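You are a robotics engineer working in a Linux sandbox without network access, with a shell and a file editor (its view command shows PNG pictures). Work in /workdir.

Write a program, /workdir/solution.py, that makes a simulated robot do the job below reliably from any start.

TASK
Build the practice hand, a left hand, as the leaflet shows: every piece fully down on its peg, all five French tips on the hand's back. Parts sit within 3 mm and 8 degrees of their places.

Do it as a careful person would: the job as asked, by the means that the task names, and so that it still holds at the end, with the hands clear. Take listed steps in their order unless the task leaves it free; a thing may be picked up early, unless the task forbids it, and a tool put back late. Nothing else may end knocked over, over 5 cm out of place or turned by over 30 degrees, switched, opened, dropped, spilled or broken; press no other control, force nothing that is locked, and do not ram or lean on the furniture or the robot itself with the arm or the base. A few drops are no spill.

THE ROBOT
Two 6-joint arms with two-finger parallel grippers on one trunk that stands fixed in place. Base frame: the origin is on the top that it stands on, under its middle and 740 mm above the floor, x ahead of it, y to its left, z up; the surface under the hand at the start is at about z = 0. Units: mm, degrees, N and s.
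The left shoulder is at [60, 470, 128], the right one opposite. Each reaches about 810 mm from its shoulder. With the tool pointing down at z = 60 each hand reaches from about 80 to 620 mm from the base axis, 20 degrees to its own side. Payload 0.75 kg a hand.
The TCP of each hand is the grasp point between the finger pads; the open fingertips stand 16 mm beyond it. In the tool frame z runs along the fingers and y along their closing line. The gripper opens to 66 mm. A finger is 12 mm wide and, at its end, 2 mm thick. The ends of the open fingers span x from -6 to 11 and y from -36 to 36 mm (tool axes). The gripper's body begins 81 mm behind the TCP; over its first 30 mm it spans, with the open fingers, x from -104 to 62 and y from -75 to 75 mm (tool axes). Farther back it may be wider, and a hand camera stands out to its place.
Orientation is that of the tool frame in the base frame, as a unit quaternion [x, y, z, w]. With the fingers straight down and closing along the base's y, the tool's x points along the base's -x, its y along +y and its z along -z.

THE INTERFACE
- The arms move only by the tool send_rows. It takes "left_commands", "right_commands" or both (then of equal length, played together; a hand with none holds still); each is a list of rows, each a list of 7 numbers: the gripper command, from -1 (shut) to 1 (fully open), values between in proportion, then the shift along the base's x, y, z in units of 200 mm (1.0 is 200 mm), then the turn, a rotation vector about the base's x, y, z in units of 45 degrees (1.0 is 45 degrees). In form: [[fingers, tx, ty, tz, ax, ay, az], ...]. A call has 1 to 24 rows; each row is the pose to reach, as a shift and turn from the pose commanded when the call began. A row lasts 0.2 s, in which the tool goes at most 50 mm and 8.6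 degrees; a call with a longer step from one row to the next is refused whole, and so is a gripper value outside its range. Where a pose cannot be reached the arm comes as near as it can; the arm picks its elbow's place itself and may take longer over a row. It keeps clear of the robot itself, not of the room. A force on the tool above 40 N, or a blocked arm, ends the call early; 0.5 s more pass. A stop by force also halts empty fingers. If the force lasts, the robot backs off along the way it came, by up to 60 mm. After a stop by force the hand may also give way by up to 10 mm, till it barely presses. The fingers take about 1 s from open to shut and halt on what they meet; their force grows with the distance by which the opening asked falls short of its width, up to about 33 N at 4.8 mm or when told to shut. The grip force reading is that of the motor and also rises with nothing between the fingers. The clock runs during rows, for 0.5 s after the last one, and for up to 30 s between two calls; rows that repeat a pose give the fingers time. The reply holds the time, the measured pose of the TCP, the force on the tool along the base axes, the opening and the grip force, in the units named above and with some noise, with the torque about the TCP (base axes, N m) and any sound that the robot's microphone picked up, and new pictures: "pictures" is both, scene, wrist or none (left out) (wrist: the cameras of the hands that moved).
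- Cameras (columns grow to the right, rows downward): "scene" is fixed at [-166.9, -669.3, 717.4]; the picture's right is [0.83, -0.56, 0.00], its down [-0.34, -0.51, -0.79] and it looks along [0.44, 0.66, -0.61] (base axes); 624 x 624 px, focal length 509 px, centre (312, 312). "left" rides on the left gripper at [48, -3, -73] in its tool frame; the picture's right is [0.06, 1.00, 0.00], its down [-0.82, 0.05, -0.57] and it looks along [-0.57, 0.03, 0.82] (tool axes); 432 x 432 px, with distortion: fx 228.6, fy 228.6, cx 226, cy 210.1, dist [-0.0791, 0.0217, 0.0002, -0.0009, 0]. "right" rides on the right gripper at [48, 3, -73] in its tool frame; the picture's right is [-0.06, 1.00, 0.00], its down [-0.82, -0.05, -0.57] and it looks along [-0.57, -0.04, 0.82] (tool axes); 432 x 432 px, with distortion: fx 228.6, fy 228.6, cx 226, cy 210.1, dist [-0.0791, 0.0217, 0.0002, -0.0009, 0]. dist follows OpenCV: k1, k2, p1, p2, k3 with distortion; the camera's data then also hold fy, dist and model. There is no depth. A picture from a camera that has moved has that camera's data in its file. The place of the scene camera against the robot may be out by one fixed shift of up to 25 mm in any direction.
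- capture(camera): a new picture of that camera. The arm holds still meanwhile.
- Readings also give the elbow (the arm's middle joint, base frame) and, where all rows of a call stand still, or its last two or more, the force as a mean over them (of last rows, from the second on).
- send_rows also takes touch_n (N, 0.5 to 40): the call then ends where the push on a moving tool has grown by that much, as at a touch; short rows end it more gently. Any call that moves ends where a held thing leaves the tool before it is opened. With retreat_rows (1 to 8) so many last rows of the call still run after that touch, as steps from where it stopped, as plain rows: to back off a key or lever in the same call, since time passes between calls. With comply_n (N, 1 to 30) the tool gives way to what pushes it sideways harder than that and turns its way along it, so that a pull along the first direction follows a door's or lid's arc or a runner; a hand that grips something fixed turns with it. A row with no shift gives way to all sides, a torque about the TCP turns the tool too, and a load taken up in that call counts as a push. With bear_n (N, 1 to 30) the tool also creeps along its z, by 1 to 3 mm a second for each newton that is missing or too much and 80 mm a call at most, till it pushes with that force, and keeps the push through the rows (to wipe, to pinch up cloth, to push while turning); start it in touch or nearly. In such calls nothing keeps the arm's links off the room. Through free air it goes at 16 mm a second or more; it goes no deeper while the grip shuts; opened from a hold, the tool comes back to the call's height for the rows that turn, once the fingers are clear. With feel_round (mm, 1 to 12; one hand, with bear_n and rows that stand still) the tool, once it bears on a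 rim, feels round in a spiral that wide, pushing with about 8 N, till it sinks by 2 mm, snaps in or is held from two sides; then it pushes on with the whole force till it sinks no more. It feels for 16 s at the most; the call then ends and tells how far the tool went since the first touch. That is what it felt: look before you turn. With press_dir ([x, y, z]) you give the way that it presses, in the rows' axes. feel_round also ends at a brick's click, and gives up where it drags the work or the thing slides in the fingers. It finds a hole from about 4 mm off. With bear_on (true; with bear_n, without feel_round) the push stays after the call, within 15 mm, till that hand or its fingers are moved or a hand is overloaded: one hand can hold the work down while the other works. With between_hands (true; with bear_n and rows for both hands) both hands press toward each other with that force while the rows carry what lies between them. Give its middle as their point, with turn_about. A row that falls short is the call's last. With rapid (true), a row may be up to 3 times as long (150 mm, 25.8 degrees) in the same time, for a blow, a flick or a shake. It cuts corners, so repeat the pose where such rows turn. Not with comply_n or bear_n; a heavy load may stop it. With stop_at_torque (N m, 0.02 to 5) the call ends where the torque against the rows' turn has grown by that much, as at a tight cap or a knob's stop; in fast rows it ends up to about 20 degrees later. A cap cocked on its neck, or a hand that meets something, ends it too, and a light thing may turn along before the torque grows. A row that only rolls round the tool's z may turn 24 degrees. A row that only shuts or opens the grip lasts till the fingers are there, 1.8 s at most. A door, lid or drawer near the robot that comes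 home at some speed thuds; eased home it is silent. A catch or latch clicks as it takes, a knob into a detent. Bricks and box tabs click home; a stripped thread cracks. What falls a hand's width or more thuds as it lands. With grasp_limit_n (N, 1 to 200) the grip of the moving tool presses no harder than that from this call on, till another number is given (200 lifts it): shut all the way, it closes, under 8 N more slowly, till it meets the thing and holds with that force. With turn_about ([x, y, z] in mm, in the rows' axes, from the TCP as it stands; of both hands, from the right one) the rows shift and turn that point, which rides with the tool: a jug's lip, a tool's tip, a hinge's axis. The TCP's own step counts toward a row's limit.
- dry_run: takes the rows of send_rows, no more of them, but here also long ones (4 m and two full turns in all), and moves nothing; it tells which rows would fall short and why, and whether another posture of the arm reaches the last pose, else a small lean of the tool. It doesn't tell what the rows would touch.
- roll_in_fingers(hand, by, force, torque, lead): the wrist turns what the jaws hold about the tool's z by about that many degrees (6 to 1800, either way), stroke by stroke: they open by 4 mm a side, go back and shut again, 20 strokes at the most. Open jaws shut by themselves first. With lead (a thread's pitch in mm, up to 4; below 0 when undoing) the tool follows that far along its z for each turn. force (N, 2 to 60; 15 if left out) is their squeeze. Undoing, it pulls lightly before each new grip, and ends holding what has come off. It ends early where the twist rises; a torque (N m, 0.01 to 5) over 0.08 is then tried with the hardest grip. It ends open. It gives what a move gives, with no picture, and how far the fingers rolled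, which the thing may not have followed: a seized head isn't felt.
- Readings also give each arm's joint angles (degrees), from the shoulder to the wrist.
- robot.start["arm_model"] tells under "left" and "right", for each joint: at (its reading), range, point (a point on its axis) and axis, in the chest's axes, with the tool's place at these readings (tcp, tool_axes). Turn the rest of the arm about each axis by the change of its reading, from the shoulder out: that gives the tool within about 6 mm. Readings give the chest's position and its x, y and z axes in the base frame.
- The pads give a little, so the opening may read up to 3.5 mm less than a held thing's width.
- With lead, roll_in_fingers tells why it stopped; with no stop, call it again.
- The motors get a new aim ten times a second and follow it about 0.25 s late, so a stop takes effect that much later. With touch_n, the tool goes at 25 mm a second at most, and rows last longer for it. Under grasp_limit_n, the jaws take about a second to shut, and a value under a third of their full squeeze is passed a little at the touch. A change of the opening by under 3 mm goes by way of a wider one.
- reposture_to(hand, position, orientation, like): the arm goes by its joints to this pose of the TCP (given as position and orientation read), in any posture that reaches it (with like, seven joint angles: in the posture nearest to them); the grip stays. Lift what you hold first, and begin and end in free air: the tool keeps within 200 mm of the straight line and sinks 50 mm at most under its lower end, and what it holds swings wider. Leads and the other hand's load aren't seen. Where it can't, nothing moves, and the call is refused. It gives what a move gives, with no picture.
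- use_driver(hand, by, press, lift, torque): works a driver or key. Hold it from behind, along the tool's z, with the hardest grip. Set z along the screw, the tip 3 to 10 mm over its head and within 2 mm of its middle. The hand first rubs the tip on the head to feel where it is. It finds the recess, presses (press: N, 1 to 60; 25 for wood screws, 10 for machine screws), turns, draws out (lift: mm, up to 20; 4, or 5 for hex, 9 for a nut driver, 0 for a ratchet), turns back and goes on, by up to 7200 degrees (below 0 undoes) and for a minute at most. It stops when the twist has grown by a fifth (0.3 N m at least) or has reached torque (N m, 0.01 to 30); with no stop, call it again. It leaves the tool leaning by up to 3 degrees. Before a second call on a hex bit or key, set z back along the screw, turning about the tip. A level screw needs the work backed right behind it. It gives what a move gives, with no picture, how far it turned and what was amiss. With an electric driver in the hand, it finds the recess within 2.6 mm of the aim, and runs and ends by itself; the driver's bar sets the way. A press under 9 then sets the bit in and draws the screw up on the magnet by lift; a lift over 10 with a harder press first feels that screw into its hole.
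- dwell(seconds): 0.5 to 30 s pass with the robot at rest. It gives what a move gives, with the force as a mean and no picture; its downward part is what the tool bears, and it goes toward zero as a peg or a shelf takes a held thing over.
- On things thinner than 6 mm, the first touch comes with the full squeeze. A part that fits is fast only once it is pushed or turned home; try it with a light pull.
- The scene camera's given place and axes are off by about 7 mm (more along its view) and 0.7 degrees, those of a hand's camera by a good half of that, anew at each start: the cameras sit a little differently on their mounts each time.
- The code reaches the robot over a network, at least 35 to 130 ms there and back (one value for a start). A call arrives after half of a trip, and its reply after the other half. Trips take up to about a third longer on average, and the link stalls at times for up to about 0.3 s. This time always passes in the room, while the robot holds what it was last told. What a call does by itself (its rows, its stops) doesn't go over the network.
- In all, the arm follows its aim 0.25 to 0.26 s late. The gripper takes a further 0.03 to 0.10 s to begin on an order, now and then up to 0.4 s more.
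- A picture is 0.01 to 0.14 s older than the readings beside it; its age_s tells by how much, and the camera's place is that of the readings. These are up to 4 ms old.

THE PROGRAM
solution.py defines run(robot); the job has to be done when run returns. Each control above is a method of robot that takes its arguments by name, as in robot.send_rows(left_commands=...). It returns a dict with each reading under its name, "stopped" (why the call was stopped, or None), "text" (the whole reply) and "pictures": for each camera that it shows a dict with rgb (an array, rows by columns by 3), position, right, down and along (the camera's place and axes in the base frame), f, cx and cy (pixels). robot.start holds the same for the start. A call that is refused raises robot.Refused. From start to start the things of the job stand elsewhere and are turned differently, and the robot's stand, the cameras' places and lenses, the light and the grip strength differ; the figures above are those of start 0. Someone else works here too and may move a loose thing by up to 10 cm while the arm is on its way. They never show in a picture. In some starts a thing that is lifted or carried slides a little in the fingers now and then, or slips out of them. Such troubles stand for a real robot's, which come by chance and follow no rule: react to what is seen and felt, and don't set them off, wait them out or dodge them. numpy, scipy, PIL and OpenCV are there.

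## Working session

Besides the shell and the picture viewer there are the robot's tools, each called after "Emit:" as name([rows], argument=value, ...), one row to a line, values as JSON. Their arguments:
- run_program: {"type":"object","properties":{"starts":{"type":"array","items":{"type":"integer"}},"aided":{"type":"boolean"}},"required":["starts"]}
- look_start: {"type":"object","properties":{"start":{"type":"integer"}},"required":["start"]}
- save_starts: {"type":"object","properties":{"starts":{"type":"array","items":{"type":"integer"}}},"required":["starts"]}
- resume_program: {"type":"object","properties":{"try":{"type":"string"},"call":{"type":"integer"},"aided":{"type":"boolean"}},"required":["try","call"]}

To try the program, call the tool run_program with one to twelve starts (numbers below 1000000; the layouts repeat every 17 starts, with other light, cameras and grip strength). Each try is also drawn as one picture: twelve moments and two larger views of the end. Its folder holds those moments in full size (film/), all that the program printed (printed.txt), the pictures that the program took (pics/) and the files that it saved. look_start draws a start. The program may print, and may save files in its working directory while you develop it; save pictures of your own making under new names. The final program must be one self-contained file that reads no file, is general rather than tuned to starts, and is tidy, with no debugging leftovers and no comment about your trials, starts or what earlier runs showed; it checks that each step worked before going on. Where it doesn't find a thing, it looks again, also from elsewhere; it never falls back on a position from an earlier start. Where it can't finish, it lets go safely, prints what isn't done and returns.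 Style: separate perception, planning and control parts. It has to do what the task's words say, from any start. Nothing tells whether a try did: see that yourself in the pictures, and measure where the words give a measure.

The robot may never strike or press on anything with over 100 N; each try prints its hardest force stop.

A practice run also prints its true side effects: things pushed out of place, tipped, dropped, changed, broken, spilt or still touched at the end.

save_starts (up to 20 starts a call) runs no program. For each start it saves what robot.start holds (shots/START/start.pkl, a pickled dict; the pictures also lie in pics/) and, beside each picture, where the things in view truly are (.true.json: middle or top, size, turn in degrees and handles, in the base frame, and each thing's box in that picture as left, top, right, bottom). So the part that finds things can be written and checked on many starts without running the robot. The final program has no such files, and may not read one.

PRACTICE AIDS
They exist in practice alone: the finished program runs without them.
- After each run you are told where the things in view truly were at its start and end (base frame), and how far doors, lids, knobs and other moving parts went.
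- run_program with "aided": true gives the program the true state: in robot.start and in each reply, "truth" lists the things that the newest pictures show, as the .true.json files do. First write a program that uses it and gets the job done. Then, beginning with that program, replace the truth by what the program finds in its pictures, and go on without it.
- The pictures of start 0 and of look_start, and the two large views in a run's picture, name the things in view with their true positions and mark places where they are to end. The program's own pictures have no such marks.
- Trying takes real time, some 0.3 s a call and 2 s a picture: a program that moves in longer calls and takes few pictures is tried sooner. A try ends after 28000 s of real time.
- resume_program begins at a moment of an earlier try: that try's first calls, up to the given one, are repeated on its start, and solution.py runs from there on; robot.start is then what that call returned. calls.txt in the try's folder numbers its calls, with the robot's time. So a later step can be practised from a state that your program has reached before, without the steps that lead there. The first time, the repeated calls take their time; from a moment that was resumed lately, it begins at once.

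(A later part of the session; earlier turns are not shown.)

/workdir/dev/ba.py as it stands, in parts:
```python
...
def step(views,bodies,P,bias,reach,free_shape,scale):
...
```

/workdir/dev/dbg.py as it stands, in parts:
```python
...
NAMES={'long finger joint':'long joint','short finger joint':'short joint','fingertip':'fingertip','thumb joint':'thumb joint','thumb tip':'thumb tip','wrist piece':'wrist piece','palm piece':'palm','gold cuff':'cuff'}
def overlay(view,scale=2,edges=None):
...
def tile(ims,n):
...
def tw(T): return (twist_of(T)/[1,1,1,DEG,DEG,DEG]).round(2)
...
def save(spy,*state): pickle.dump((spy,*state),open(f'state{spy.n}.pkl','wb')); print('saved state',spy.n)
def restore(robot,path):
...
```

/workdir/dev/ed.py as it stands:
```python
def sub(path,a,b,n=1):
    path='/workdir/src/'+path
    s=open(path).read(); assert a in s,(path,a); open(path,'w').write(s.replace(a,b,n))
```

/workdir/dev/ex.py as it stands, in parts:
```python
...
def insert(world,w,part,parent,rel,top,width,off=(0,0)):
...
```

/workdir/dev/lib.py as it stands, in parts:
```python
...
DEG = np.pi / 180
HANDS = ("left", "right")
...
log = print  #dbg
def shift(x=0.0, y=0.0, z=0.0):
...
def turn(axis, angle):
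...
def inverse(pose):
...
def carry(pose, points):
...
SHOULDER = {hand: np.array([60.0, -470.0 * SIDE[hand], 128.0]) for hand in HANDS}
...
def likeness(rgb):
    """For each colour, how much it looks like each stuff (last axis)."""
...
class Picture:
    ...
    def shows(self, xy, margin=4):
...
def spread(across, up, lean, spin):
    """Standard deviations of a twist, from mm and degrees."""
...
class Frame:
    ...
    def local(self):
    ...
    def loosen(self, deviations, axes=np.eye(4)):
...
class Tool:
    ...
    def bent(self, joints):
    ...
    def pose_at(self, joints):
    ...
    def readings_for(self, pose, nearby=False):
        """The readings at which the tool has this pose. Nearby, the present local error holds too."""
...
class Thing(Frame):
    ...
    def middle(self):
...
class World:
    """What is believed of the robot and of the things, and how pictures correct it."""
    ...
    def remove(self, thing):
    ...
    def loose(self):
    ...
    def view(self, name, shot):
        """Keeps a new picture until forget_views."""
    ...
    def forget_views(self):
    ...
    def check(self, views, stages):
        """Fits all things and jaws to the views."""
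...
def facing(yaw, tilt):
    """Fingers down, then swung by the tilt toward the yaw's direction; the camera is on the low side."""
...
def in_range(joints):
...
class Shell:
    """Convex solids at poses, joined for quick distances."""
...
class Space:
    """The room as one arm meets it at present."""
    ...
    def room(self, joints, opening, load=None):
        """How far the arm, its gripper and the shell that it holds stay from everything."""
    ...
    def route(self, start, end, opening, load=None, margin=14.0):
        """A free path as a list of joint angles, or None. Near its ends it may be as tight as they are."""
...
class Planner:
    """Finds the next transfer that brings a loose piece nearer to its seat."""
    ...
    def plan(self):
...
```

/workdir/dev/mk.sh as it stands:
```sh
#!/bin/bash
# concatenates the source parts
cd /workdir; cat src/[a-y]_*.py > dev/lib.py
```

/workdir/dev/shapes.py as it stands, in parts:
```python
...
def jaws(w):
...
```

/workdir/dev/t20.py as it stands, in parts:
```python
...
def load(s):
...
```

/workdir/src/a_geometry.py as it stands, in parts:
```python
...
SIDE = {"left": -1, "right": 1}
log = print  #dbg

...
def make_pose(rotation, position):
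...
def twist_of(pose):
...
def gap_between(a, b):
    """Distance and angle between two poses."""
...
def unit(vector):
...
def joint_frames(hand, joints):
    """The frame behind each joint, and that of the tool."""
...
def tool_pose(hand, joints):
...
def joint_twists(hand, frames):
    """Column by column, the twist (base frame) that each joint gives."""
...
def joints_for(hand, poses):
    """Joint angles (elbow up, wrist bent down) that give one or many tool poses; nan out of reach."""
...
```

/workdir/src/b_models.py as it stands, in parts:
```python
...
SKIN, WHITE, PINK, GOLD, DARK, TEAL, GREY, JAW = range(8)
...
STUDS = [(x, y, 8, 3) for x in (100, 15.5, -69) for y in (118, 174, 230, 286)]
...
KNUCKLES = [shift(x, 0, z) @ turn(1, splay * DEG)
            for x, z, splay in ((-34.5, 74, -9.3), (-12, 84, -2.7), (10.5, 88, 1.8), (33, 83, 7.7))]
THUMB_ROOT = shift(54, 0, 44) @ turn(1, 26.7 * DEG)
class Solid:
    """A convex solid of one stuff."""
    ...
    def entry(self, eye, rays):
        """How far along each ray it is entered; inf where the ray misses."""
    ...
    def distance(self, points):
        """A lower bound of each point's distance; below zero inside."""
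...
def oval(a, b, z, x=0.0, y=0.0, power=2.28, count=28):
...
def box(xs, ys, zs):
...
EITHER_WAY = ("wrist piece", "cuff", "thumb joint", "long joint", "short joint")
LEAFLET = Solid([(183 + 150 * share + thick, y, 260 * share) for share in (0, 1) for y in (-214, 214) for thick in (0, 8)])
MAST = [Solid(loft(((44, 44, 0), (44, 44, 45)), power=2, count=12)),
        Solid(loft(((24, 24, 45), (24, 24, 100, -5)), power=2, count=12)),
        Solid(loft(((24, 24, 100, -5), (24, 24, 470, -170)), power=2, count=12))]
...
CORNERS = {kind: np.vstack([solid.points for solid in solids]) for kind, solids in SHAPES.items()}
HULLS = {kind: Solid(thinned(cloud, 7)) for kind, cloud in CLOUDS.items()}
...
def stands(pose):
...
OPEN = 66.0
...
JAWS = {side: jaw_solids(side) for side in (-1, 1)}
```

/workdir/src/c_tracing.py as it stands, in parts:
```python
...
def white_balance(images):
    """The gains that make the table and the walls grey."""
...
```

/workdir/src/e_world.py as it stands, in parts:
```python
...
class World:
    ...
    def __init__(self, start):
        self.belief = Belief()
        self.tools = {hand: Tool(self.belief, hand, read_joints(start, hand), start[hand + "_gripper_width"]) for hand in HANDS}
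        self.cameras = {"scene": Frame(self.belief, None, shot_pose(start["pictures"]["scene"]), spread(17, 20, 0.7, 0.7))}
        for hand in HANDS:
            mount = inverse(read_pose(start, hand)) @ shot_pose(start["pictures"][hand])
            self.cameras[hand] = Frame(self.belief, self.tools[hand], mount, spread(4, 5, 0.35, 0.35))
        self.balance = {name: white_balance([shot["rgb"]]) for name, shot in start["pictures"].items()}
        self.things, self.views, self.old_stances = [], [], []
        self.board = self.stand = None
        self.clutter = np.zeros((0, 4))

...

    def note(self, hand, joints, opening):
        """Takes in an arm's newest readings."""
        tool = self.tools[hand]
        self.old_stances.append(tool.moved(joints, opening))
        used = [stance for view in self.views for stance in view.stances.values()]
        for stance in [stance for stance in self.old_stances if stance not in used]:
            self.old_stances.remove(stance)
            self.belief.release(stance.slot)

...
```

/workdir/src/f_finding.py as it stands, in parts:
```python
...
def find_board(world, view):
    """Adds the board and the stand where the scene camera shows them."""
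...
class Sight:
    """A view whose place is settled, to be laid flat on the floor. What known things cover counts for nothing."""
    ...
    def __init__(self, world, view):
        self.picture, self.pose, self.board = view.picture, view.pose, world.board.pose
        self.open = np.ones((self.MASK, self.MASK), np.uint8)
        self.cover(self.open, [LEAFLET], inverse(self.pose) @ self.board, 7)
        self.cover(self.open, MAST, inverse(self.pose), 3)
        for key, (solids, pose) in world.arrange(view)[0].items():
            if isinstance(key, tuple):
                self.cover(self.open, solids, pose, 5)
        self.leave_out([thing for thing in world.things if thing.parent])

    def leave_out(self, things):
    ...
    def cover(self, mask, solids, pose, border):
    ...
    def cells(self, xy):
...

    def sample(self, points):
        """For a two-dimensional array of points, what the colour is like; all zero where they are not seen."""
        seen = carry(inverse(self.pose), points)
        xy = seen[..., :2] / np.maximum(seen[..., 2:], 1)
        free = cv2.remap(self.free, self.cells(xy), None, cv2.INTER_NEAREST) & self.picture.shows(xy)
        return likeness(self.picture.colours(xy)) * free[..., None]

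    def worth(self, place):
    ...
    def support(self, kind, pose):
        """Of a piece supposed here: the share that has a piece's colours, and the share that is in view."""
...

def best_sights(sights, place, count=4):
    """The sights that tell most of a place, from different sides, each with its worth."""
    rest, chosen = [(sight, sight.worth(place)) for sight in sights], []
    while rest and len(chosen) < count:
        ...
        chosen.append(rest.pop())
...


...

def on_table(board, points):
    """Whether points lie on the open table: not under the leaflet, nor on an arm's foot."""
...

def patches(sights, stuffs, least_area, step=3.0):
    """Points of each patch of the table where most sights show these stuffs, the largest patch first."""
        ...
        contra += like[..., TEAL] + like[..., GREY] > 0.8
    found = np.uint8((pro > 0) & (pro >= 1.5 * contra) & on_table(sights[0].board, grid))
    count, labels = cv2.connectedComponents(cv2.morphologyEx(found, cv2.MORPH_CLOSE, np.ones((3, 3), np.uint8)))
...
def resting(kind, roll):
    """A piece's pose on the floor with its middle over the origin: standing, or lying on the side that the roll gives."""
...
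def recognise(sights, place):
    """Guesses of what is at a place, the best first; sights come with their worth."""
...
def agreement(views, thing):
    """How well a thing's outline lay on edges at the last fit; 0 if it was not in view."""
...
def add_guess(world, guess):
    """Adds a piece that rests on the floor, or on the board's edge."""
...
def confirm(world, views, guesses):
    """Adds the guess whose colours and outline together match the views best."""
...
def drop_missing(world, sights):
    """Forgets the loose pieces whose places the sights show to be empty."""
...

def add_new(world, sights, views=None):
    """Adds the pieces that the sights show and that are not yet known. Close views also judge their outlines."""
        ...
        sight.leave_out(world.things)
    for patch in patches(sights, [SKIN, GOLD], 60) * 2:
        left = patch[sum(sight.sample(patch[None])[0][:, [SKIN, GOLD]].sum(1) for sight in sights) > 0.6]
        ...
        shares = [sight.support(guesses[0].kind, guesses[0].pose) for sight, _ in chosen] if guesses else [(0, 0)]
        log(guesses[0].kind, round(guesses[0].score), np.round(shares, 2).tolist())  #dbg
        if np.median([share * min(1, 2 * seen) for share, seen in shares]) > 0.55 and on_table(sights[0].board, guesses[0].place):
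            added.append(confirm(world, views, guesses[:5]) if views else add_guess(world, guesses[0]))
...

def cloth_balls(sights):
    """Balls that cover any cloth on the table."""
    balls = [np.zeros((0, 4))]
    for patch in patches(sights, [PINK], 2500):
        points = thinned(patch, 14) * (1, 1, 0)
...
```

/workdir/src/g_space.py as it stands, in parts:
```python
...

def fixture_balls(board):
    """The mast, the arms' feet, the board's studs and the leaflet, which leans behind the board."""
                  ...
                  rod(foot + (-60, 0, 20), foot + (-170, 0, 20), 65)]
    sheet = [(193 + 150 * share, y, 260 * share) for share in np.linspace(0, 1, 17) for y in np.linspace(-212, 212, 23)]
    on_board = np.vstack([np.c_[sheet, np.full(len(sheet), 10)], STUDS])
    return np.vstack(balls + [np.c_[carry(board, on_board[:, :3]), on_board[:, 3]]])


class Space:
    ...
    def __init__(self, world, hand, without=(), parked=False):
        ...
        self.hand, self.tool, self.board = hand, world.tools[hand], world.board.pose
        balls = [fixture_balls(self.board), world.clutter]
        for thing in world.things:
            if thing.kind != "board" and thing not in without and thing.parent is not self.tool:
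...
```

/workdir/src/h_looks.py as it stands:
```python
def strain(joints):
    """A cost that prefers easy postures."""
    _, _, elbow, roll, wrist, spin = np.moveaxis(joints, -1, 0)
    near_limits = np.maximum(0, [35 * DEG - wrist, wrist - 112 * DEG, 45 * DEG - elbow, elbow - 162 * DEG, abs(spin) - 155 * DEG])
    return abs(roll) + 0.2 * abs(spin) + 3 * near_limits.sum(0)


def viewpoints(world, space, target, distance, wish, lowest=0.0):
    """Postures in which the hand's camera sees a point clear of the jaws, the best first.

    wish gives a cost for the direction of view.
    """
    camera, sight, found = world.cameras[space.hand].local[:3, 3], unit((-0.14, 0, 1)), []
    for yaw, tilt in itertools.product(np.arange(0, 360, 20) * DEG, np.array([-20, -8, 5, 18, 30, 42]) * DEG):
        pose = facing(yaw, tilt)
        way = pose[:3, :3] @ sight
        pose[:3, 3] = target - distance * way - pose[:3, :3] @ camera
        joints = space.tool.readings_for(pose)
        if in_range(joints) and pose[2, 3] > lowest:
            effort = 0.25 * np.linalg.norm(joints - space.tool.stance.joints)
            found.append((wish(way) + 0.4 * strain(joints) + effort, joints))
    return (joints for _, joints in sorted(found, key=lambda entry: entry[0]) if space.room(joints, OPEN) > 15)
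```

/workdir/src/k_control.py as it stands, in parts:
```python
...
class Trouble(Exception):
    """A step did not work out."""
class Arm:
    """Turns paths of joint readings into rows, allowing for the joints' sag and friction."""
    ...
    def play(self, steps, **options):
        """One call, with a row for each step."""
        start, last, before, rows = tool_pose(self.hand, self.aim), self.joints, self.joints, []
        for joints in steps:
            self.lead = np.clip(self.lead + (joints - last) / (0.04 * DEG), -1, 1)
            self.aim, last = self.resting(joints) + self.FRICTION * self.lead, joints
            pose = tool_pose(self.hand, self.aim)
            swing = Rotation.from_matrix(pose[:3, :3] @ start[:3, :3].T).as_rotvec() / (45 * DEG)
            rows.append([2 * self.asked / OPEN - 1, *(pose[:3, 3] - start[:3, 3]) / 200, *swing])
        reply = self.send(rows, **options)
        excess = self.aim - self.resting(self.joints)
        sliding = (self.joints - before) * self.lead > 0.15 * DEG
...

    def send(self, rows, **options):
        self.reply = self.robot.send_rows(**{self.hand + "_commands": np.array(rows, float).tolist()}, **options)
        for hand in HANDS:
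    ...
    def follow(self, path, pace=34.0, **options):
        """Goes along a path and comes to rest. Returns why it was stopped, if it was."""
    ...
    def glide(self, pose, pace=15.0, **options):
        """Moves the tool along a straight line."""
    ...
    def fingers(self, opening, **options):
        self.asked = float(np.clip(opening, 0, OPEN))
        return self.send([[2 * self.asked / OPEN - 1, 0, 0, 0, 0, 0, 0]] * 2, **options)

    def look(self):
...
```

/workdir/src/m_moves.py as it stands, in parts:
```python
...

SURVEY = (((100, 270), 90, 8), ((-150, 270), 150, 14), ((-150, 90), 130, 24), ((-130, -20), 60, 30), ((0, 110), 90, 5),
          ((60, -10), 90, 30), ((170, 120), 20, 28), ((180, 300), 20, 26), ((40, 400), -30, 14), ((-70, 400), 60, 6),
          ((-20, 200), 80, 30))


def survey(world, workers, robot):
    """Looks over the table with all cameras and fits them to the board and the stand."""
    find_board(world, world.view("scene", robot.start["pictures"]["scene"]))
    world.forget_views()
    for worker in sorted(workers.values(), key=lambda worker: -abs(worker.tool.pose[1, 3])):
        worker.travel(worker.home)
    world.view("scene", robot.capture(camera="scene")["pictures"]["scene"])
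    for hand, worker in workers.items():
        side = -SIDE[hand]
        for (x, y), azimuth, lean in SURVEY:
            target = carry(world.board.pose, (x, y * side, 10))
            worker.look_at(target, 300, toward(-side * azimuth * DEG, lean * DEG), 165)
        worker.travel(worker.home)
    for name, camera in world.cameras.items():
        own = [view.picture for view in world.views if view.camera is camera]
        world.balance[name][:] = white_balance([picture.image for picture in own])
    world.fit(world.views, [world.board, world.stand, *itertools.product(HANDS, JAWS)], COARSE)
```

View /tmp/a.png

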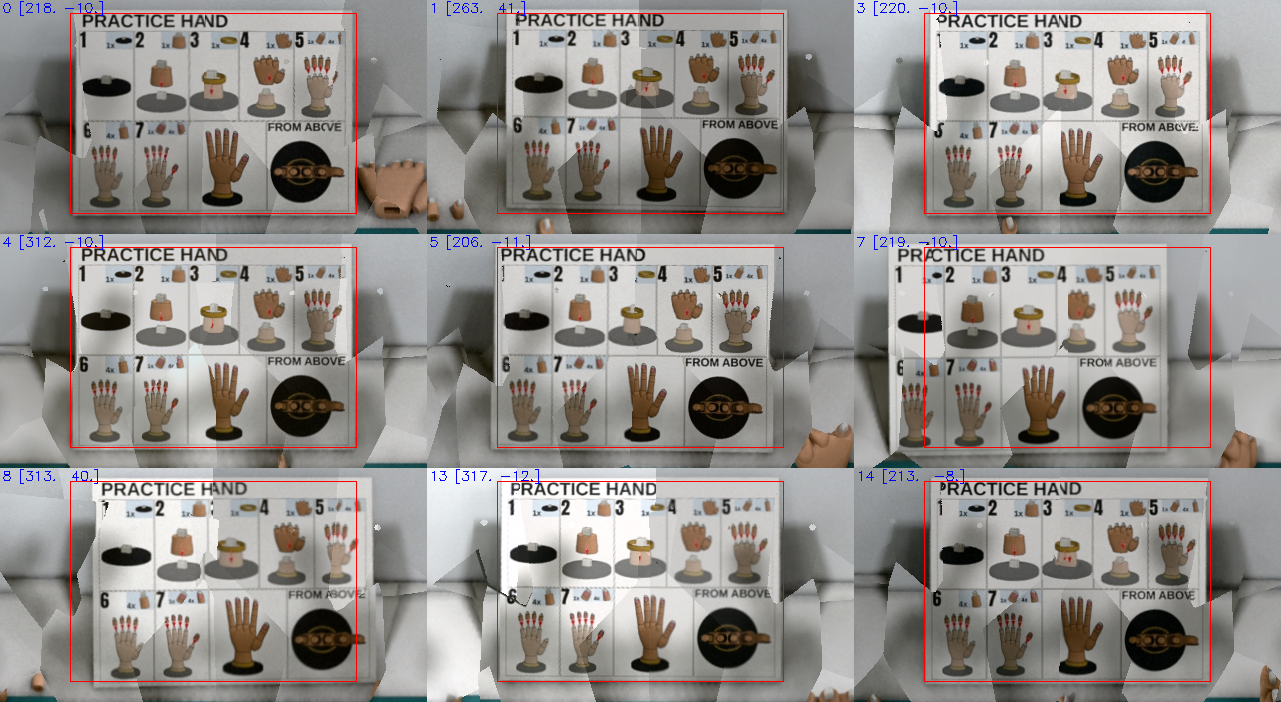

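```bash
cd /workdir/dev; python - <<'E'
from ed import sub
sub('b_models.py','''LEAFLET = Solid([(183 + 150 * share + thick, y, 260 * share) for share in (0, 1) for y in (-214, 214) for thick in (0, 8)])
''','''SHEET = turn(1, 30 * DEG)
LEAFLET = Solid(carry(SHEET, box((0, 8), (-216, 216), (0, 304))))
LEAFLET_BLOTS = ((159.5, 189.5, 36, 13), (-19, 24.5, 30, 11), (-131.5, 63.5, 45, 45))
''')
sub('e_world.py',"self.board = self.stand = None","self.board = self.stand = self.leaflet = None")
sub('e_world.py','''    def note(self''','''    def open_table(self, points):
        """Whether points lie on the table, and not under the leaflet, on an arm's foot or on a cloth."""
        x, y, _ = np.moveaxis(carry(inverse(self.leaflet), points), -1, 0)
        free = (abs(x + 183) < 340) & (abs(points[..., 1]) < 530) & ~((x > 0) & (abs(y) < 220))
        for a, b, _, radius in [(*SHOULDER[hand], 105) for hand in HANDS] + list(self.clutter):
            free &= np.hypot(points[..., 0] - a, points[..., 1] - b) > radius
        return free

    def note(self''')
s=open('../src/f_finding.py').read()
a=s.index('def on_table'); b=s.index('def patches'); s=s[:a]+s[b:]
s=s.replace("def patches(sights, stuffs, least_area","def patches(world, sights, stuffs, least_area").replace("& on_table(sights[0].board, grid))","& world.open_table(grid))")
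s=s.replace("patches(sights, [SKIN, GOLD], 60)","patches(world, sights, [SKIN, GOLD], 60)").replace("on_table(sights[0].board, guesses[0].place)","world.open_table(guesses[0].place)")
s=s.replace("def cloth_balls(sights)","def cloth_balls(world, sights)").replace("patches(sights, [PINK], 2500)","patches(world, sights, [PINK], 2500)")
s=s.replace("        log(guesses[0].kind, round(guesses[0].score), np.round(shares, 2).tolist())  #dbg\n","")
s=s.replace('''        self.cover(self.open, [LEAFLET], inverse(self.pose) @ self.board, 7)
''','''        if world.leaflet is not None:
            self.cover(self.open, [LEAFLET], inverse(self.pose) @ world.leaflet, 7)
''')
s=s.replace('''    def sample(self, points):
        """For a two-dimensional array of points, what the colour is like; all zero where they are not seen."""
        seen = carry(inverse(self.pose), points)
        xy = seen[..., :2] / np.maximum(seen[..., 2:], 1)
        free = cv2.remap(self.free, self.cells(xy), None, cv2.INTER_NEAREST) & self.picture.shows(xy)
        return likeness(self.picture.colours(xy)) * free[..., None]
''','''    def colours(self, points):
        """For a two-dimensional array of points: the colours, and whether they are seen."""
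        seen = carry(inverse(self.pose), points)
        xy = seen[..., :2] / np.maximum(seen[..., 2:], 1)
        return self.picture.colours(xy), cv2.remap(self.free, self.cells(xy), None, cv2.INTER_NEAREST) & self.picture.shows(xy)

    def sample(self, points):
        """What the colours at these points are like; all zero where they are not seen."""
        colours, seen = self.colours(points)
        return likeness(colours) * seen[..., None]
''')
s=s.replace('''def best_sights(''','''def find_leaflet(world, sights):
    """The pose of the leaflet's foot, behind the board, from the black shapes that are printed on it."""
    rings = [np.vstack([oval(a * size, b * size + more, 0, y, z, 2, 16)[:, [2, 0, 1]] for y, z, a, b in LEAFLET_BLOTS])
             for size, more in ((0.8, 0), (1.15, 4))]
    poses = [world.board.pose @ shift(x, y) for x in range(163, 212, 8) for y in range(-140, 141, 4)]
    scores = np.zeros(len(poses))
    for sight in sights:
        (dark, seen), (light, also) = (sight.colours(np.array([carry(pose @ SHEET, ring) for pose in poses])) for ring in rings)
        scores += (np.log((light.mean(2) + 20) / (dark.mean(2) + 20)) * seen * also).sum(1)
    return poses[scores.argmax()]


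def best_sights(''')
open('../src/f_finding.py','w').write(s)
sub('g_space.py','''def fixture_balls(board):''','''def fixture_balls(board, leaflet):''')
sub('g_space.py','''    sheet = [(193 + 150 * share, y, 260 * share) for share in np.linspace(0, 1, 17) for y in np.linspace(-212, 212, 23)]
    on_board = np.vstack([np.c_[sheet, np.full(len(sheet), 10)], STUDS])
    return np.vstack(balls + [np.c_[carry(board, on_board[:, :3]), on_board[:, 3]]])
''','''    sheet = carry(leaflet @ SHEET, box((7,), np.linspace(-210, 210, 29), np.linspace(0, 298, 21)))
    studs = np.array(STUDS)
    return np.vstack(balls + [np.c_[sheet, np.full(len(sheet), 12)], np.c_[carry(board, studs[:, :3]), studs[:, 3]]])
''')
sub('g_space.py','''        balls = [fixture_balls(self.board), world.clutter]
''','''        leaflets = [self.board @ shift(175, y) for y in (-90, 90)] if world.leaflet is None else [world.leaflet]
        balls = [fixture_balls(self.board, leaflet) for leaflet in leaflets] + [world.clutter]
''')
E
./mk.sh; cat > t22.py <<'E'
from dbg import *
from t20 import load
import sys
for s in map(int,sys.argv[1:]):
    world,workers,T=load(s); t0=time.time(); world.leaflet=None
    world.leaflet=find_leaflet(world,[Sight(world,v) for v in world.views])
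    S=[Sight(world,v) for v in world.views]
    world.clutter=cloth_balls(world,S); A=add_new(world,S); out=[]
    for p in A:
        c=carry(p.pose,(CORNERS[p.kind].min(0)+CORNERS[p.kind].max(0))/2)
        t=min(T,key=lambda t:np.linalg.norm(c[:2]-t['centre'][:2]))
        if NAMES[t['name']]!=p.kind: out.append((p.kind,NAMES[t['name']],round(np.linalg.norm(c[:2]-t['centre'][:2]))))
    print(s,len(A),out,tw(inverse(world.board.pose)@world.leaflet)[:2],round(time.time()-t0))
E
export OMP_NUM_THREADS=1; (python t22.py 0 1 5 3 4 > /tmp/a.txt &  python t22.py 7 8 13 14 > /tmp/b.txt; wait); cat /tmp/a.txt /tmp/b.txt | cut -c1-160
```

```text
0 17 [('thumb tip', 'cuff', 120)] [179.   4.] 14
1 17 [('thumb tip', 'cuff', 76)] [187.  -4.] 14
5 17 [('thumb tip', 'short joint', 77)] [179.  16.] 13
3 17 [('thumb tip', 'short joint', 73), ('fingertip', 'short joint', 5)] [179.   4.] 14
4 17 [('thumb tip', 'cuff', 94)] [179.   4.] 12
7 17 [('short joint', 'fingertip', 38)] [179.  64.] 13
8 17 [('thumb tip', 'short joint', 101)] [179. -28.] 14
13 17 [('thumb tip', 'thumb joint', 4), ('thumb tip', 'cuff', 70)] [187.   4.] 13
14 17 [('fingertip', 'short joint', 1), ('thumb tip', 'cuff', 70)] [179.   4.] 15
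```

```bash
cd /workdir/dev; python - <<'E'
from ed import sub
s=open('../src/f_finding.py').read()
a=s.index('def add_new'); b=s.index('def cloth_balls')
s=s[:a]+'''def add_new(world, sights, views=None, around=None, reach=0.0):
    """Adds the pieces that the sights show and that are not yet known. Close views also judge their outlines."""
    added = []
    for sight in sights:
        sight.leave_out(world.things)
    for patch in patches(world, sights, [SKIN, GOLD], 60) * 2:
        left = patch[sum(sight.sample(patch[None])[0][:, [SKIN, GOLD]].sum(1) for sight in sights) > 0.6]
        if len(left) < max(6, 0.3 * len(patch)) or reach and np.linalg.norm((left.mean(0) - around)[:2]) > reach:
            continue
        chosen = best_sights(sights, left.mean(0))
        guesses = recognise(chosen, left.mean(0)) if chosen and chosen[0][1] > 0.2 and len(world.things) < 30 else []
        if guesses and world.open_table(guesses[0].place) and np.median(
                [share * min(1, 2 * seen) for sight, _ in chosen for share, seen in [sight.support(guesses[0].kind, guesses[0].pose)]]) > 0.55:
            added.append(confirm(world, views, guesses[:5]) if views else add_guess(world, guesses[0]))
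            for sight in sights:
                sight.leave_out(world.things)
    return added


'''+s[b:]
open('../src/f_finding.py','w').write(s)

open('../src/h_looks.py','w').write('''def strain(joints):
    """A cost that prefers easy postures."""
    _, _, elbow, roll, wrist, spin = np.moveaxis(joints, -1, 0)
    near_limits = np.maximum(0, [35 * DEG - wrist, wrist - 112 * DEG, 45 * DEG - elbow, elbow - 162 * DEG, abs(spin) - 155 * DEG])
    return abs(roll) + 0.2 * abs(spin) + 3 * near_limits.sum(0)


def viewpoints(world, space, target, distance, wish, lowest=0.0, room=15.0):
    """Postures in which the hand's camera sees a point clear of the jaws, the best first.

    wish gives a cost for the direction of view.
    """
    camera, sight, found = world.cameras[space.hand].local[:3, 3], unit((-0.14, 0, 1)), []
    for yaw, tilt in itertools.product(np.arange(0, 360, 20) * DEG, np.array([-20, -8, 5, 18, 30, 42, 54, 66]) * DEG):
        pose = facing(yaw, tilt)
        way = pose[:3, :3] @ sight
        pose[:3, 3] = target - distance * way - pose[:3, :3] @ camera
        joints = space.tool.readings_for(pose)
        if in_range(joints) and pose[2, 3] > lowest:
            effort = 0.25 * np.linalg.norm(joints - space.tool.stance.joints)
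            found.append((wish(way) + 0.4 * strain(joints) + effort, joints))
    return (joints for _, joints in sorted(found, key=lambda entry: entry[0]) if space.room(joints, OPEN) > room)


def toward(azimuth, lean):
    """A wish for a direction of view."""
    best = np.array([np.cos(azimuth) * np.sin(lean), np.sin(azimuth) * np.sin(lean), -np.cos(lean)])
    return lambda way: 4 * np.linalg.norm(way - best)


def unhidden(world, target, without, lean, known, hand=None):
    """A wish for a free view of a point at about this lean, far from known directions and past a hand's gripper."""
    placed = [(HULLS[thing.kind], thing.pose) for thing in world.things if thing.kind != "board" and thing not in without]
    placed += [(solid, np.eye(4)) for solid in MAST] + [(LEAFLET, world.leaflet)]
    if hand:
        tool = world.tools[hand]
        placed += [(solid, tool.pose) for solid in GRIPPER_BODY]
        placed += [(solid, tool.pose @ shift(y=side * tool.stance.opening / 2)) for side in JAWS for solid in JAWS[side]]
    shell, depths = Shell(placed), np.arange(12, 160, 6.0)[:, None]

    def wish(way):
        gap = shell.distance(np.eye(4), np.c_[target - depths * way, 0 * depths], 12)
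        apart = min([1.0] + [np.linalg.norm(np.cross(way, other)) for other in known])
        return 2.5 * abs(np.arccos(-way[2]) - lean) + 0.25 * (12 - gap) + 5 * (1 - apart)
    return wish


''')

sub('k_control.py','''        start, last, before, rows = tool_pose(self.hand, self.aim), self.joints, self.joints, []
        for joints in steps:
            self.lead = np.clip(self.lead + (joints - last) / (0.04 * DEG), -1, 1)
            self.aim, last = self.resting(joints) + self.FRICTION * self.lead, joints
            pose = tool_pose(self.hand, self.aim)
            swing = Rotation.from_matrix(pose[:3, :3] @ start[:3, :3].T).as_rotvec() / (45 * DEG)
            rows.append([2 * self.asked / OPEN - 1, *(pose[:3, 3] - start[:3, 3]) / 200, *swing])
        reply = self.send(rows, **options)
''','''        last, before, aims = self.joints, self.joints, []
        for joints in steps:
            self.lead, last = np.clip(self.lead + (joints - last) / (0.04 * DEG), -1, 1), joints
            aims.append(self.resting(joints) + self.FRICTION * self.lead)
        reply = self.send(aims, **options)
''')
sub('k_control.py','''    def send(self, rows, **options):
        self.reply =''','''    def send(self, aims, **options):
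        """One call, with a row for each aim of the joints."""
        start, rows = tool_pose(self.hand, self.aim), []
        for pose in (tool_pose(self.hand, aim) for aim in aims):
            swing = Rotation.from_matrix(pose[:3, :3] @ start[:3, :3].T).as_rotvec() / (45 * DEG)
            rows.append([2 * self.asked / OPEN - 1, *(pose[:3, 3] - start[:3, 3]) / 200, *swing])
        self.aim = aims[-1]
        self.reply =''')
sub('k_control.py',"return self.send([[2 * self.asked / OPEN - 1, 0, 0, 0, 0, 0, 0]] * 2, **options)","return self.send([self.aim] * 2, **options)")
s=open('../src/k_control.py').read().rstrip('\n')+'''


class Approach:
    """Brings a frame that rides with the tool down the z axis of a goal.

    The joints stick and slip, so the last part of the way is made by three of them alone, in small steps.
    rider gives the frame in the tool's axes and goal gives a pose in the room, both as now believed.
    """
    TRIOS = ([0, 2, 4], [0, 1, 2], [0, 1, 4], [2, 3, 4])
    PLAY = np.array([0.45, 0.85, 0.48, 0.32, 0.27, 0.53]) * DEG

    def __init__(self, arm, rider, goal):
        self.arm, self.tool, self.rider, self.goal = arm, arm.tool, rider, goal
        levers = self.levers(self.end())
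        self.trio = min(self.TRIOS, key=lambda trio: np.linalg.norm(np.linalg.pinv(levers[:, trio])) * (1 + (trio != self.TRIOS[0])))

    def end(self):
        joints = self.tool.readings_for(self.goal() @ inverse(self.rider()), nearby=True)
        if np.isnan(joints).any():
            raise Trouble("a pose is out of reach")
        return joints

    def offset(self):
        """The rider's twist from the goal, in the goal's axes."""
        return twist_of(inverse(self.goal()) @ self.tool.pose @ self.rider())

    def levers(self, joints):
        """How each joint shifts the rider, in the goal's axes."""
        frames = joint_frames(self.arm.hand, self.tool.bent(joints))
        twists = joint_twists(self.arm.hand, frames)
        return self.goal()[:3, :3].T @ (twists[:3] + np.cross(twists[3:].T, (frames[-1] @ self.rider())[:3, 3]).T)

    def stepped(self, joints, step):
        def place(angles):
            return (inverse(self.goal()) @ self.tool.pose_at(angles) @ self.rider())[:3, 3]
        wanted, joints = place(joints) + step, joints.copy()
        for _ in range(3):
            joints[self.trio] += np.linalg.solve(self.levers(joints)[:, self.trio], wanted - place(joints))
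        return joints

    def enter(self, height):
        """Goes to this height over the goal, coming from above."""
        end = self.end()
        return self.arm.follow([self.stepped(end, (0, 0, height + more)) for more in (9, 0)], pace=12)

    def inch(self, step, force):
        """Shifts the rider by a step. Says whether it met something."""
        arm, before, aim = self.arm, self.arm.joints, self.arm.aim
        count = int(np.linalg.norm(step) / 4) + 1
        changes = np.array([self.stepped(before, np.multiply(step, n / count)) - before for n in range(1, count + 1)])
        back = changes[-1] * arm.lead < 0
        slight = back & (abs(changes[-1]) * np.linalg.norm(self.levers(before) * [[1], [1], [0.2]], axis=0) < 0.3)
        arm.lead = np.where(back & ~slight, np.sign(changes[-1]), arm.lead)
        aim = aim + self.PLAY * arm.lead * (back & ~slight)
        stopped = arm.send(list(aim + changes * ~slight), touch_n=force)["stopped"]
        if stopped:
            arm.aim = aim + arm.joints - before
        return bool(stopped)

    def close_in(self, height, tolerance):
        """Comes down to a height, centred within the tolerance. Says whether it got there."""
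        touches = 0
        for _ in range(14):
            x, y, z = self.offset()[:3] - (0, 0, height)
            log(f"      {x:.2f} {y:.2f} {z:.1f}", level=2)  #dbg
            if np.hypot(x, y) < tolerance and -1.2 < z < 1.5:
                return True
            touches += self.inch((-0.7 * x, -0.7 * y, -0.6 * z if np.hypot(x, y) < 2 * tolerance else -0.4 * z), 7)
            if touches > 1:
                break
        return False

    def press(self, force):
        """Goes on to a little beyond the goal, till it meets something."""
        x, y, z = self.offset()[:3]
        return self.inch((0, 0, -z - 2.5), force)


'''
open('../src/k_control.py','w').write(s)
sub('a_geometry.py',"log = print  #dbg","VERBOSE = [1]  #dbg\nlog = lambda *a, level=1: print(*a) if level <= VERBOSE[0] else None  #dbg\nkeep = lambda *a: None  #dbg")

open('../src/m_moves.py','w').write('''class Lost(Trouble):
    """A piece is not where it was believed to be."""


class Worker:
    """One arm that finds its way round the room and handles pieces."""

    def __init__(self, robot, world, hand):
        self.world, self.hand, self.tool, self.arm = world, hand, world.tools[hand], Arm(robot, world, hand)
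        self.home = joints_for(hand, shift(270, -420 * SIDE[hand], 290) @ facing(0, 0))

    @property
    def held(self):
        return next((thing for thing in self.world.things if thing.parent is self.tool), None)

    def load(self):
        return Shell([(HULLS[self.held.kind], self.held.local)]) if self.held else None

    def expect(self, stopped):
        if stopped:
            raise Trouble(f"the {self.hand} arm was stopped: {stopped}")

    def travel(self, joints, space=None):
        """Goes there if there is a free way."""
        if abs(joints - self.arm.joints).max() < 2.5 * DEG:
            return True
        space = space or Space(self.world, self.hand)
        opening = max(self.arm.opening, self.arm.asked)
        for margin in (22, 12):
            path = space.route(self.arm.joints, joints, opening, self.load(), margin)
            if path is not None:
                self.expect(self.arm.follow(path))
                return True
        return False

    def go(self, pose):
        joints = self.tool.readings_for(pose)
        if not in_range(joints) or not self.travel(joints):
            raise Trouble(f"the {self.hand} arm finds no way")

    def park(self):
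        if not self.travel(self.home):
            raise Trouble(f"the {self.hand} arm finds no way home")

    def face(self, target, distance, wish, lowest=0.0, room=15.0):
        """Goes to where the camera sees a point, if it can."""
        space = Space(self.world, self.hand)
        if self.held is None:
            self.arm.asked = OPEN
        postures = viewpoints(self.world, space, np.array(target), distance, wish, lowest, room)
        return any(self.travel(joints, space) for joints in itertools.islice(postures, 3))

    def observe(self, piece, stages, helper=None):
        """Looks, corrects the belief and tells how well the piece's outline was found."""
        views = [worker.arm.look() for worker in (self, helper) if worker]
        self.world.check(views, stages)
        self.world.forget_views()
        keep(views)  #dbg
        log("      seen", [round(agreement([view], piece), 2) for view in views], level=2)  #dbg
        return agreement(views, piece)

    def take(self, piece, transfer):
        """Grips a loose piece and lifts it."""
        grasp, grip = transfer.grasp, shift(*PAD) @ turn(0, np.pi)
        planned = transfer.start.pose @ grasp.pose @ grip
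        spot = carry(grasp.pose, PAD)

        def goal():
            return make_pose(planned[:3, :3], carry(piece.pose, spot))
        self.arm.asked = transfer.openings[0]
        self.go(goal() @ shift(z=BACK) @ inverse(grip))
        piece.loosen(spread(1, 0, 0, 1))
        if self.observe(piece, MEDIUM) < 0.4:
            raise Lost(f"the {piece.kind} is no longer there")
        approach = Approach(self.arm, lambda: grip, goal)
        self.expect(approach.enter(14))
        if self.observe(piece, FINE) < 0.4:
            raise Lost(f"the {piece.kind} is no longer there")
        if not approach.close_in(0, 1.0) and np.linalg.norm(approach.offset()[:3]) > 3:
            raise Trouble(f"the jaws did not get round the {piece.kind}")
        log("    grasp", tw(approach.offset()))  #dbg
        self.arm.fingers(0)
        log(f"    width {self.arm.opening} of {grasp.width:.1f}")  #dbg
        if not -7 < self.arm.opening - grasp.width < 4:
            raise Lost(f"the jaws did not close on the {piece.kind}")
        piece.put(self.tool, inverse(self.tool.pose) @ piece.pose, spread(1, 1, 2, 4), shift(*spot))
        self.observe(piece, FINE)
        self.expect(self.arm.glide(shift(z=25) @ self.tool.pose))
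        self.check_hold(piece)
        log("    in hand", tw(twist_of(piece.local @ inverse(inverse(grasp.pose)))))  #dbg

    def check_hold(self, piece):
        """Measures anew how the piece sits in the jaws."""
        pivot = inverse(piece.local) @ shift(*PAD)
        piece.loosen(np.array([1.5, 0.2, 1.5, 1.5 * DEG, 4 * DEG, 1.5 * DEG]), pivot)
        if self.arm.opening < 3 or self.observe(piece, MEDIUM) < 0.35:
            raise Lost(f"the {piece.kind} is no longer in the jaws")

    def let_go(self, opening):
        self.arm.fingers(opening)

    def back_off(self):
        self.expect(self.arm.glide(self.tool.pose @ shift(z=-BACK)))

    def put_down(self, piece, transfer):
        """Sets the held piece on a free spot."""
        self.go(transfer.end.above @ inverse(piece.local))
        self.check_hold(piece)
        approach = Approach(self.arm, lambda: piece.local, lambda: transfer.end.pose)
        self.expect(approach.enter(12))
        approach.close_in(2, 2.5)
        approach.press(4)
        log("    down", tw(approach.offset()))  #dbg
        pose = make_pose(transfer.end.pose[:3, :3], np.r_[piece.pose[:2, 3], transfer.end.pose[2, 3]])
        self.let_go(transfer.openings[1])
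        piece.put(None, pose, spread(2, 0.3, 0.5, 4))
        self.back_off()

    def fit_on(self, piece, transfer, seat, helper):
        """Pushes the held piece down on its seat, while the other arm's camera watches from the side."""
        place = seat.place @ turn(2, np.pi * (gap_between(seat.pose, transfer.end.pose)[1] > 90 * DEG))
        self.go(transfer.end.above @ inverse(piece.local))
        self.check_hold(piece)
        approach = Approach(self.arm, lambda: piece.local, lambda: seat.parent.pose @ place)
        self.expect(approach.enter(seat.depth + 13))
        self.observe(piece, FINE)
        log("    own  ", tw(approach.offset()))  #dbg
        mouth = carry(seat.pose, (0, 0, seat.depth + 4))
        wish = unhidden(self.world, mouth, [piece, seat.parent], 70 * DEG, [unit(mouth - self.world.cameras[self.hand].pose[:3, 3])], self.hand)
        helper = helper if any(helper.face(mouth, distance, wish, 60, 25) for distance in (190, 240)) else None
        for aside in ((0, 0), (0, 0), (1.2, 0), (-1.2, 0), (0, 1.2), (0, -1.2)):
            piece.loosen(spread(0.3, 0.3, 1, 1))
            self.observe(piece, FINE, helper)
            log("    both ", tw(approach.offset()), bool(helper))  #dbg
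            approach = Approach(self.arm, lambda: piece.local, lambda: seat.parent.pose @ place @ shift(*aside))
            approach.close_in(seat.depth + 3, 0.8)
            log("    near ", tw(approach.offset()), level=2)  #dbg
            self.observe(piece, FINE, helper)
            log("    seen ", tw(approach.offset()), level=2)  #dbg
            approach.close_in(seat.depth + 1.5, 0.5)
            log("    gate ", tw(approach.offset()))  #dbg
            touched = approach.press(6)
            log("    felt ", tw(approach.offset()), touched)  #dbg
            piece.loosen(spread(0.5, 1.5, 2, 2))
            self.observe(piece, FINE, helper)
            log("    seen ", tw(approach.offset()))  #dbg
            if approach.offset()[2] < 2:
                break
            self.arm.glide(seat.parent.pose @ place @ shift(z=seat.depth + 20) @ inverse(piece.local))
            self.check_hold(piece)
            self.expect(approach.enter(seat.depth + 13))
        else:
            raise Trouble(f"the {piece.kind} does not go on")
        self.let_go(transfer.openings[1])
        piece.put(seat.parent, place, spread(0.5, 1, 1.2, 3))
        self.back_off()
        self.observe(piece, FINE, helper)
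        log("    left ", tw(twist_of(inverse(place) @ piece.local)))  #dbg


''')
open('../src/n_scout.py','w').write('''SURVEY = (((100, 270), 90, 8), ((-150, 270), 150, 14), ((-150, 90), 130, 24), ((-130, -20), 60, 30), ((0, 110), 90, 5),
          ((60, -10), 90, 30), ((170, 120), 20, 28), ((180, 300), 20, 26), ((40, 400), -30, 14), ((-70, 400), 60, 6),
          ((-20, 200), 80, 30))


class Scout:
    """Moves the cameras about to find the pieces."""

    def __init__(self, robot, world, workers):
        self.robot, self.world, self.workers = robot, world, workers

    def alone(self, hand):
        """The worker of one hand, once the other has gone out of its way."""
        for worker in self.workers.values():
            if worker.hand != hand:
                worker.park()
        return self.workers[hand]

    def sweep(self, veer=0.0):
        """Takes pictures of the whole table with both hands."""
        for hand in HANDS:
            worker, side = self.alone(hand), -SIDE[hand]
            for (x, y), azimuth, lean in SURVEY:
                if worker.face(carry(self.world.board.pose, (x, y * side, 10)), 300, toward(veer - side * azimuth * DEG, lean * DEG), 165):
                    worker.arm.look()

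    def survey(self):
        """Finds the board, fits the cameras to it and finds everything else."""
        world = self.world
        find_board(world, world.view("scene", self.robot.start["pictures"]["scene"]))
        world.forget_views()
        for worker in sorted(self.workers.values(), key=lambda worker: -abs(worker.tool.pose[1, 3])):
            worker.travel(worker.home)
        world.view("scene", self.robot.capture(camera="scene")["pictures"]["scene"])
        self.sweep()
        for name, camera in world.cameras.items():
            world.balance[name][:] = white_balance([view.picture.image for view in world.views if view.camera is camera])
        world.check(world.views, COARSE)
        self.list_things()

    def list_things(self):
        world = self.world
        world.leaflet = find_leaflet(world, [Sight(world, view) for view in world.views])
        sights = [Sight(world, view) for view in world.views]
        world.clutter = cloth_balls(world, sights)
        add_new(world, sights)
        world.forget_views()

    def look_round(self, place, distance, count, without=()):
        """Views of a place from different sides."""
        world, ways = self.world, []
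        tallest = max([50] + [carry(piece.pose, CORNERS[piece.kind])[:, 2].max() for piece in world.loose()])
        for hand in sorted(HANDS, key=lambda hand: np.linalg.norm((SHOULDER[hand] - place)[:2]) + 1000 * (place[1] * SIDE[hand] > 120)):
            while len(ways) < count:
                worker = self.alone(hand)
                if not worker.face(place, distance + tallest - 50, unhidden(world, place, without, 38 * DEG, ways), tallest + 25):
                    break
                ways.append(unit(place - worker.arm.look().pose[:3, 3]))
        return world.views

    def take_stock(self, place, reach):
        """Brings the list of loose pieces near a place in line with the views. Returns those that are new."""
        world, views = self.world, self.world.views
        world.check(views, MEDIUM)
        sights = [Sight(world, view) for view in views]
        drop_missing(world, sights)
        added = add_new(world, sights, views, place, reach) if views else []
        world.check(views, FINE)
        keep(views)  #dbg
        world.forget_views()
        return added

    def inspect(self, piece):
        """Looks closely at a loose piece. Returns what is found in its place, if anything."""
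        place = piece.middle
        self.look_round(place, 180, 2, [piece])
        self.world.remove(piece)
        near = [found for found in self.take_stock(place, 125) if np.linalg.norm(found.middle - place) < 25]
        return near[0] if near else None

    def search(self, place):
        """Looks for a piece that went astray near a place."""
        place = np.r_[place[:2], 10]
        self.look_round(place, 300, 3)
        return self.take_stock(place, 220)


''')
open('../src/p_job.py','w').write('''# ========================================================================================= the job


class Seat:
    """The place of a piece on the one below it, which is given by its seat."""

    def __init__(self, name, kind, below, place, depth, rise=38.0):
        self.name, self.kind, self.below, self.place, self.depth, self.rise = name, kind, below, place, depth, rise
        self.piece = None

    @property
    def parent(self):
        return self.below.piece

    @property
    def pose(self):
        return self.parent.pose @ self.place


def leaflet_steps(stand):
    """The seats, grouped by the leaflet's steps."""
    base, fingers = Seat("base", "stand", None, None, 0), ("little", "ring", "middle", "index")
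    base.piece = stand
    wrist = Seat("wrist piece", "wrist piece", base, shift(z=18), 18, 45)
    palm = Seat("palm", "palm", wrist, shift(z=44), 18, 45)
    thumb = Seat("thumb joint", "thumb joint", palm, THUMB_ROOT, 12)
    longs = [Seat(f"{name} finger's long joint", "long joint", palm, place, 11) for name, place in zip(fingers, KNUCKLES)]
    shorts = [Seat(f"{name} finger's short joint", "short joint", below, shift(z=36), 11) for name, below in zip(fingers, longs)]
    tips = [Seat(f"{name} fingertip", "fingertip", below, shift(z=21), 11) for name, below in zip(fingers, shorts)]
    return [[wrist], [Seat("cuff", "cuff", base, shift(z=17.8), 0, 85)], [palm], [thumb, *longs], shorts,
            [Seat("thumb tip", "thumb tip", thumb, shift(z=28), 12), *tips]]


class Job:
    def __init__(self, robot):
        self.world = World(robot.start)
        self.workers = {hand: Worker(robot, self.world, hand) for hand in HANDS}
        self.scout = Scout(robot, self.world, self.workers)

    def fill(self, seat):
        for _ in range(6):
            pieces = [piece for piece in self.world.loose() if piece.kind == seat.kind]
            piece = self.scout.inspect(min(pieces, key=lambda piece: not stands(piece.pose)))
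            if piece is None or piece.kind != seat.kind:
                continue
            transfer = Planner(self.world, piece, seat.pose, seat.rise).plan()
            log(seat.name, piece.middle.round(), stands(piece.pose), transfer and (transfer.hand, round(transfer.cost, 1), transfer.end.seat))  #dbg
            worker = self.scout.alone(transfer.hand)
            worker.take(piece, transfer)
            if not transfer.end.seat:
                worker.put_down(piece, transfer)
                continue
            worker.fit_on(piece, transfer, seat, next(other for other in self.workers.values() if other is not worker))
            seat.piece = piece
            return
''')
sub('a_geometry.py',"keep = lambda *a: None  #dbg","keep = lambda *a: None  #dbg\ntw = lambda t: ' '.join('%.1f' % v for v in t / [1, 1, 1, DEG, DEG, DEG])  #dbg")
s=open('../src/b_models.py').read()
E
grep -n "keep" ../src/c_tracing.py ../src/f_finding.py | head -4
```

```text
../src/c_tracing.py:84:    ways = rays / np.linalg.norm(rays, axis=1, keepdims=True)
../src/c_tracing.py:172:    keep = (depth[:count] > rows[:, 2] - 1) & (depth[2 * count:] > rows[:, 2] - 6)
../src/c_tracing.py:173:    keep &= (stuff[count:2 * count] == inner) & (CHANNELS[inner, outer, 3] > 0)
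../src/c_tracing.py:174:    if not keep.any():
```

```bash
cd /workdir/dev; ./mk.sh; cat >> dbg.py <<'E'
import lib,traceback,os
COUNT=[0]
def _keep(views):
    COUNT[0]+=1
    if views: cv2.imwrite(f'v{COUNT[0]:03d}.jpg',tile([overlay(v,1.5) for v in views],min(3,len(views))))
lib.keep=_keep
def _log(*a,level=1):
    line=' '.join(map(str,a)); open('full.txt','a').write(f'[{COUNT[0]}] '+line+'\n')
    if level<=lib.VERBOSE[0]: print(f'[{COUNT[0]}]',line)
lib.log=_log
def from_survey(robot,path):
    spy,world,workers=restore(robot,path); world.leaflet=None
    job=Job.__new__(Job); job.world,job.workers=world,workers; job.scout=Scout(spy,world,workers)
    job.scout.list_things(); job.steps=leaflet_steps(world.stand); return spy,job
E
cat > ../solution.py <<'E'
import sys; sys.path.insert(0,'/workdir/dev')
from dbg import *
def run(robot):
    spy,job=from_survey(robot,'/workdir/runs/015_start4/state49.pkl')
    try:
        for seat in sum(job.steps,[])[:6]:
            job.fill(seat); print('t',spy.clock,round(time.process_time())); save(spy,job)
    except Exception: traceback.print_exc(file=sys.stdout)
E
```

```text
(no output)
```

Emit:
resume_program(try="015_start4", call=49, aided=true)

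```text
start 4: the program ran to its end; ended at 110 s after 6 calls; force stops 0; side effects: none; picture: runs/016_start4/film.png
truly, at the start (base frame, mm): wrist piece middle [262.0, -62.0, 37.0], turned 35.0 degrees; gold cuff middle [163.0, -215.0, 12.0], turned -173.0 degrees; palm piece middle [326.0, -195.0, 56.0], turned 98.0 degrees; long finger joint middle [209.0, 355.0, 24.0], turned -85.0 degrees; short finger joint middle [208.0, 285.0, 22.0], turned -110.0 degrees; fingertip middle [382.0, 104.0, 22.0], turned 49.0 degrees; long finger joint middle [465.0, -119.0, 30.0], turned 41.0 degrees; short finger joint middle [403.0, 270.0, 22.0], turned 172.0 degrees; fingertip middle [279.0, 304.0, 22.0], turned 151.0 degrees; long finger joint middle [189.0, -81.0, 30.0], turned 30.0 degrees; short finger joint middle [204.0, 63.0, 22.0], turned 161.0 degrees; fingertip middle [276.0, -144.0, 22.0], turned 27.0 degrees; long finger joint middle [365.0, 277.0, 30.0], turned 0.0 degrees; short finger joint middle [400.0, 381.0, 16.0], turned 160.0 degrees; fingertip middle [452.0, 215.0, 22.0], turned -68.0 degrees; thumb joint middle [280.0, 57.0, 26.0], turned 74.0 degrees
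truly, at the end (base frame, mm): wrist piece middle [272.0, -34.0, 37.0], turned 35.0 degrees; gold cuff middle [163.0, -215.0, 12.0], turned -173.0 degrees; palm piece middle [326.0, -195.0, 56.0], turned 98.0 degrees; long finger joint middle [209.0, 355.0, 24.0], turned -85.0 degrees; short finger joint middle [208.0, 285.0, 22.0], turned -110.0 degrees; fingertip middle [382.0, 104.0, 22.0], turned 49.0 degrees; long finger joint middle [465.0, -119.0, 30.0], turned 41.0 degrees; short finger joint middle [403.0, 270.0, 22.0], turned 172.0 degrees; fingertip middle [279.0, 304.0, 22.0], turned 151.0 degrees; long finger joint middle [189.0, -81.0, 30.0], turned 30.0 degrees; short finger joint middle [204.0, 63.0, 22.0], turned 161.0 degrees; fingertip middle [276.0, -144.0, 22.0], turned 27.0 degrees; long finger joint middle [365.0, 277.0, 30.0], turned 0.0 degrees; short finger joint middle [400.0, 381.0, 16.0], turned 160.0 degrees; fingertip middle [452.0, 215.0, 22.0], turned -68.0 degrees; thumb joint middle [280.0, 57.0, 26.0], turned 74.0 degrees
[0]     wrist piece None 36 5299 0.86
[1] wrist piece [259. -62.  30.] True ('right', np.float64(0.4), True)
Traceback (most recent call last):
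  File "solution.py", line 7, in run
    job.fill(seat); print('t',spy.clock,round(time.process_time())); save(spy,job)
    ~~~~~~~~^^^^^^
  File "/workdir/dev/lib.py", line 1944, in fill
    worker.take(piece, transfer)
    ~~~~~~~~~~~^^^^^^^^^^^^^^^^^
  File "/workdir/dev/lib.py", line 1722, in take
    raise Lost(f"the {piece.kind} is no longer there")
lib.Lost: the wrist piece is no longer there
```

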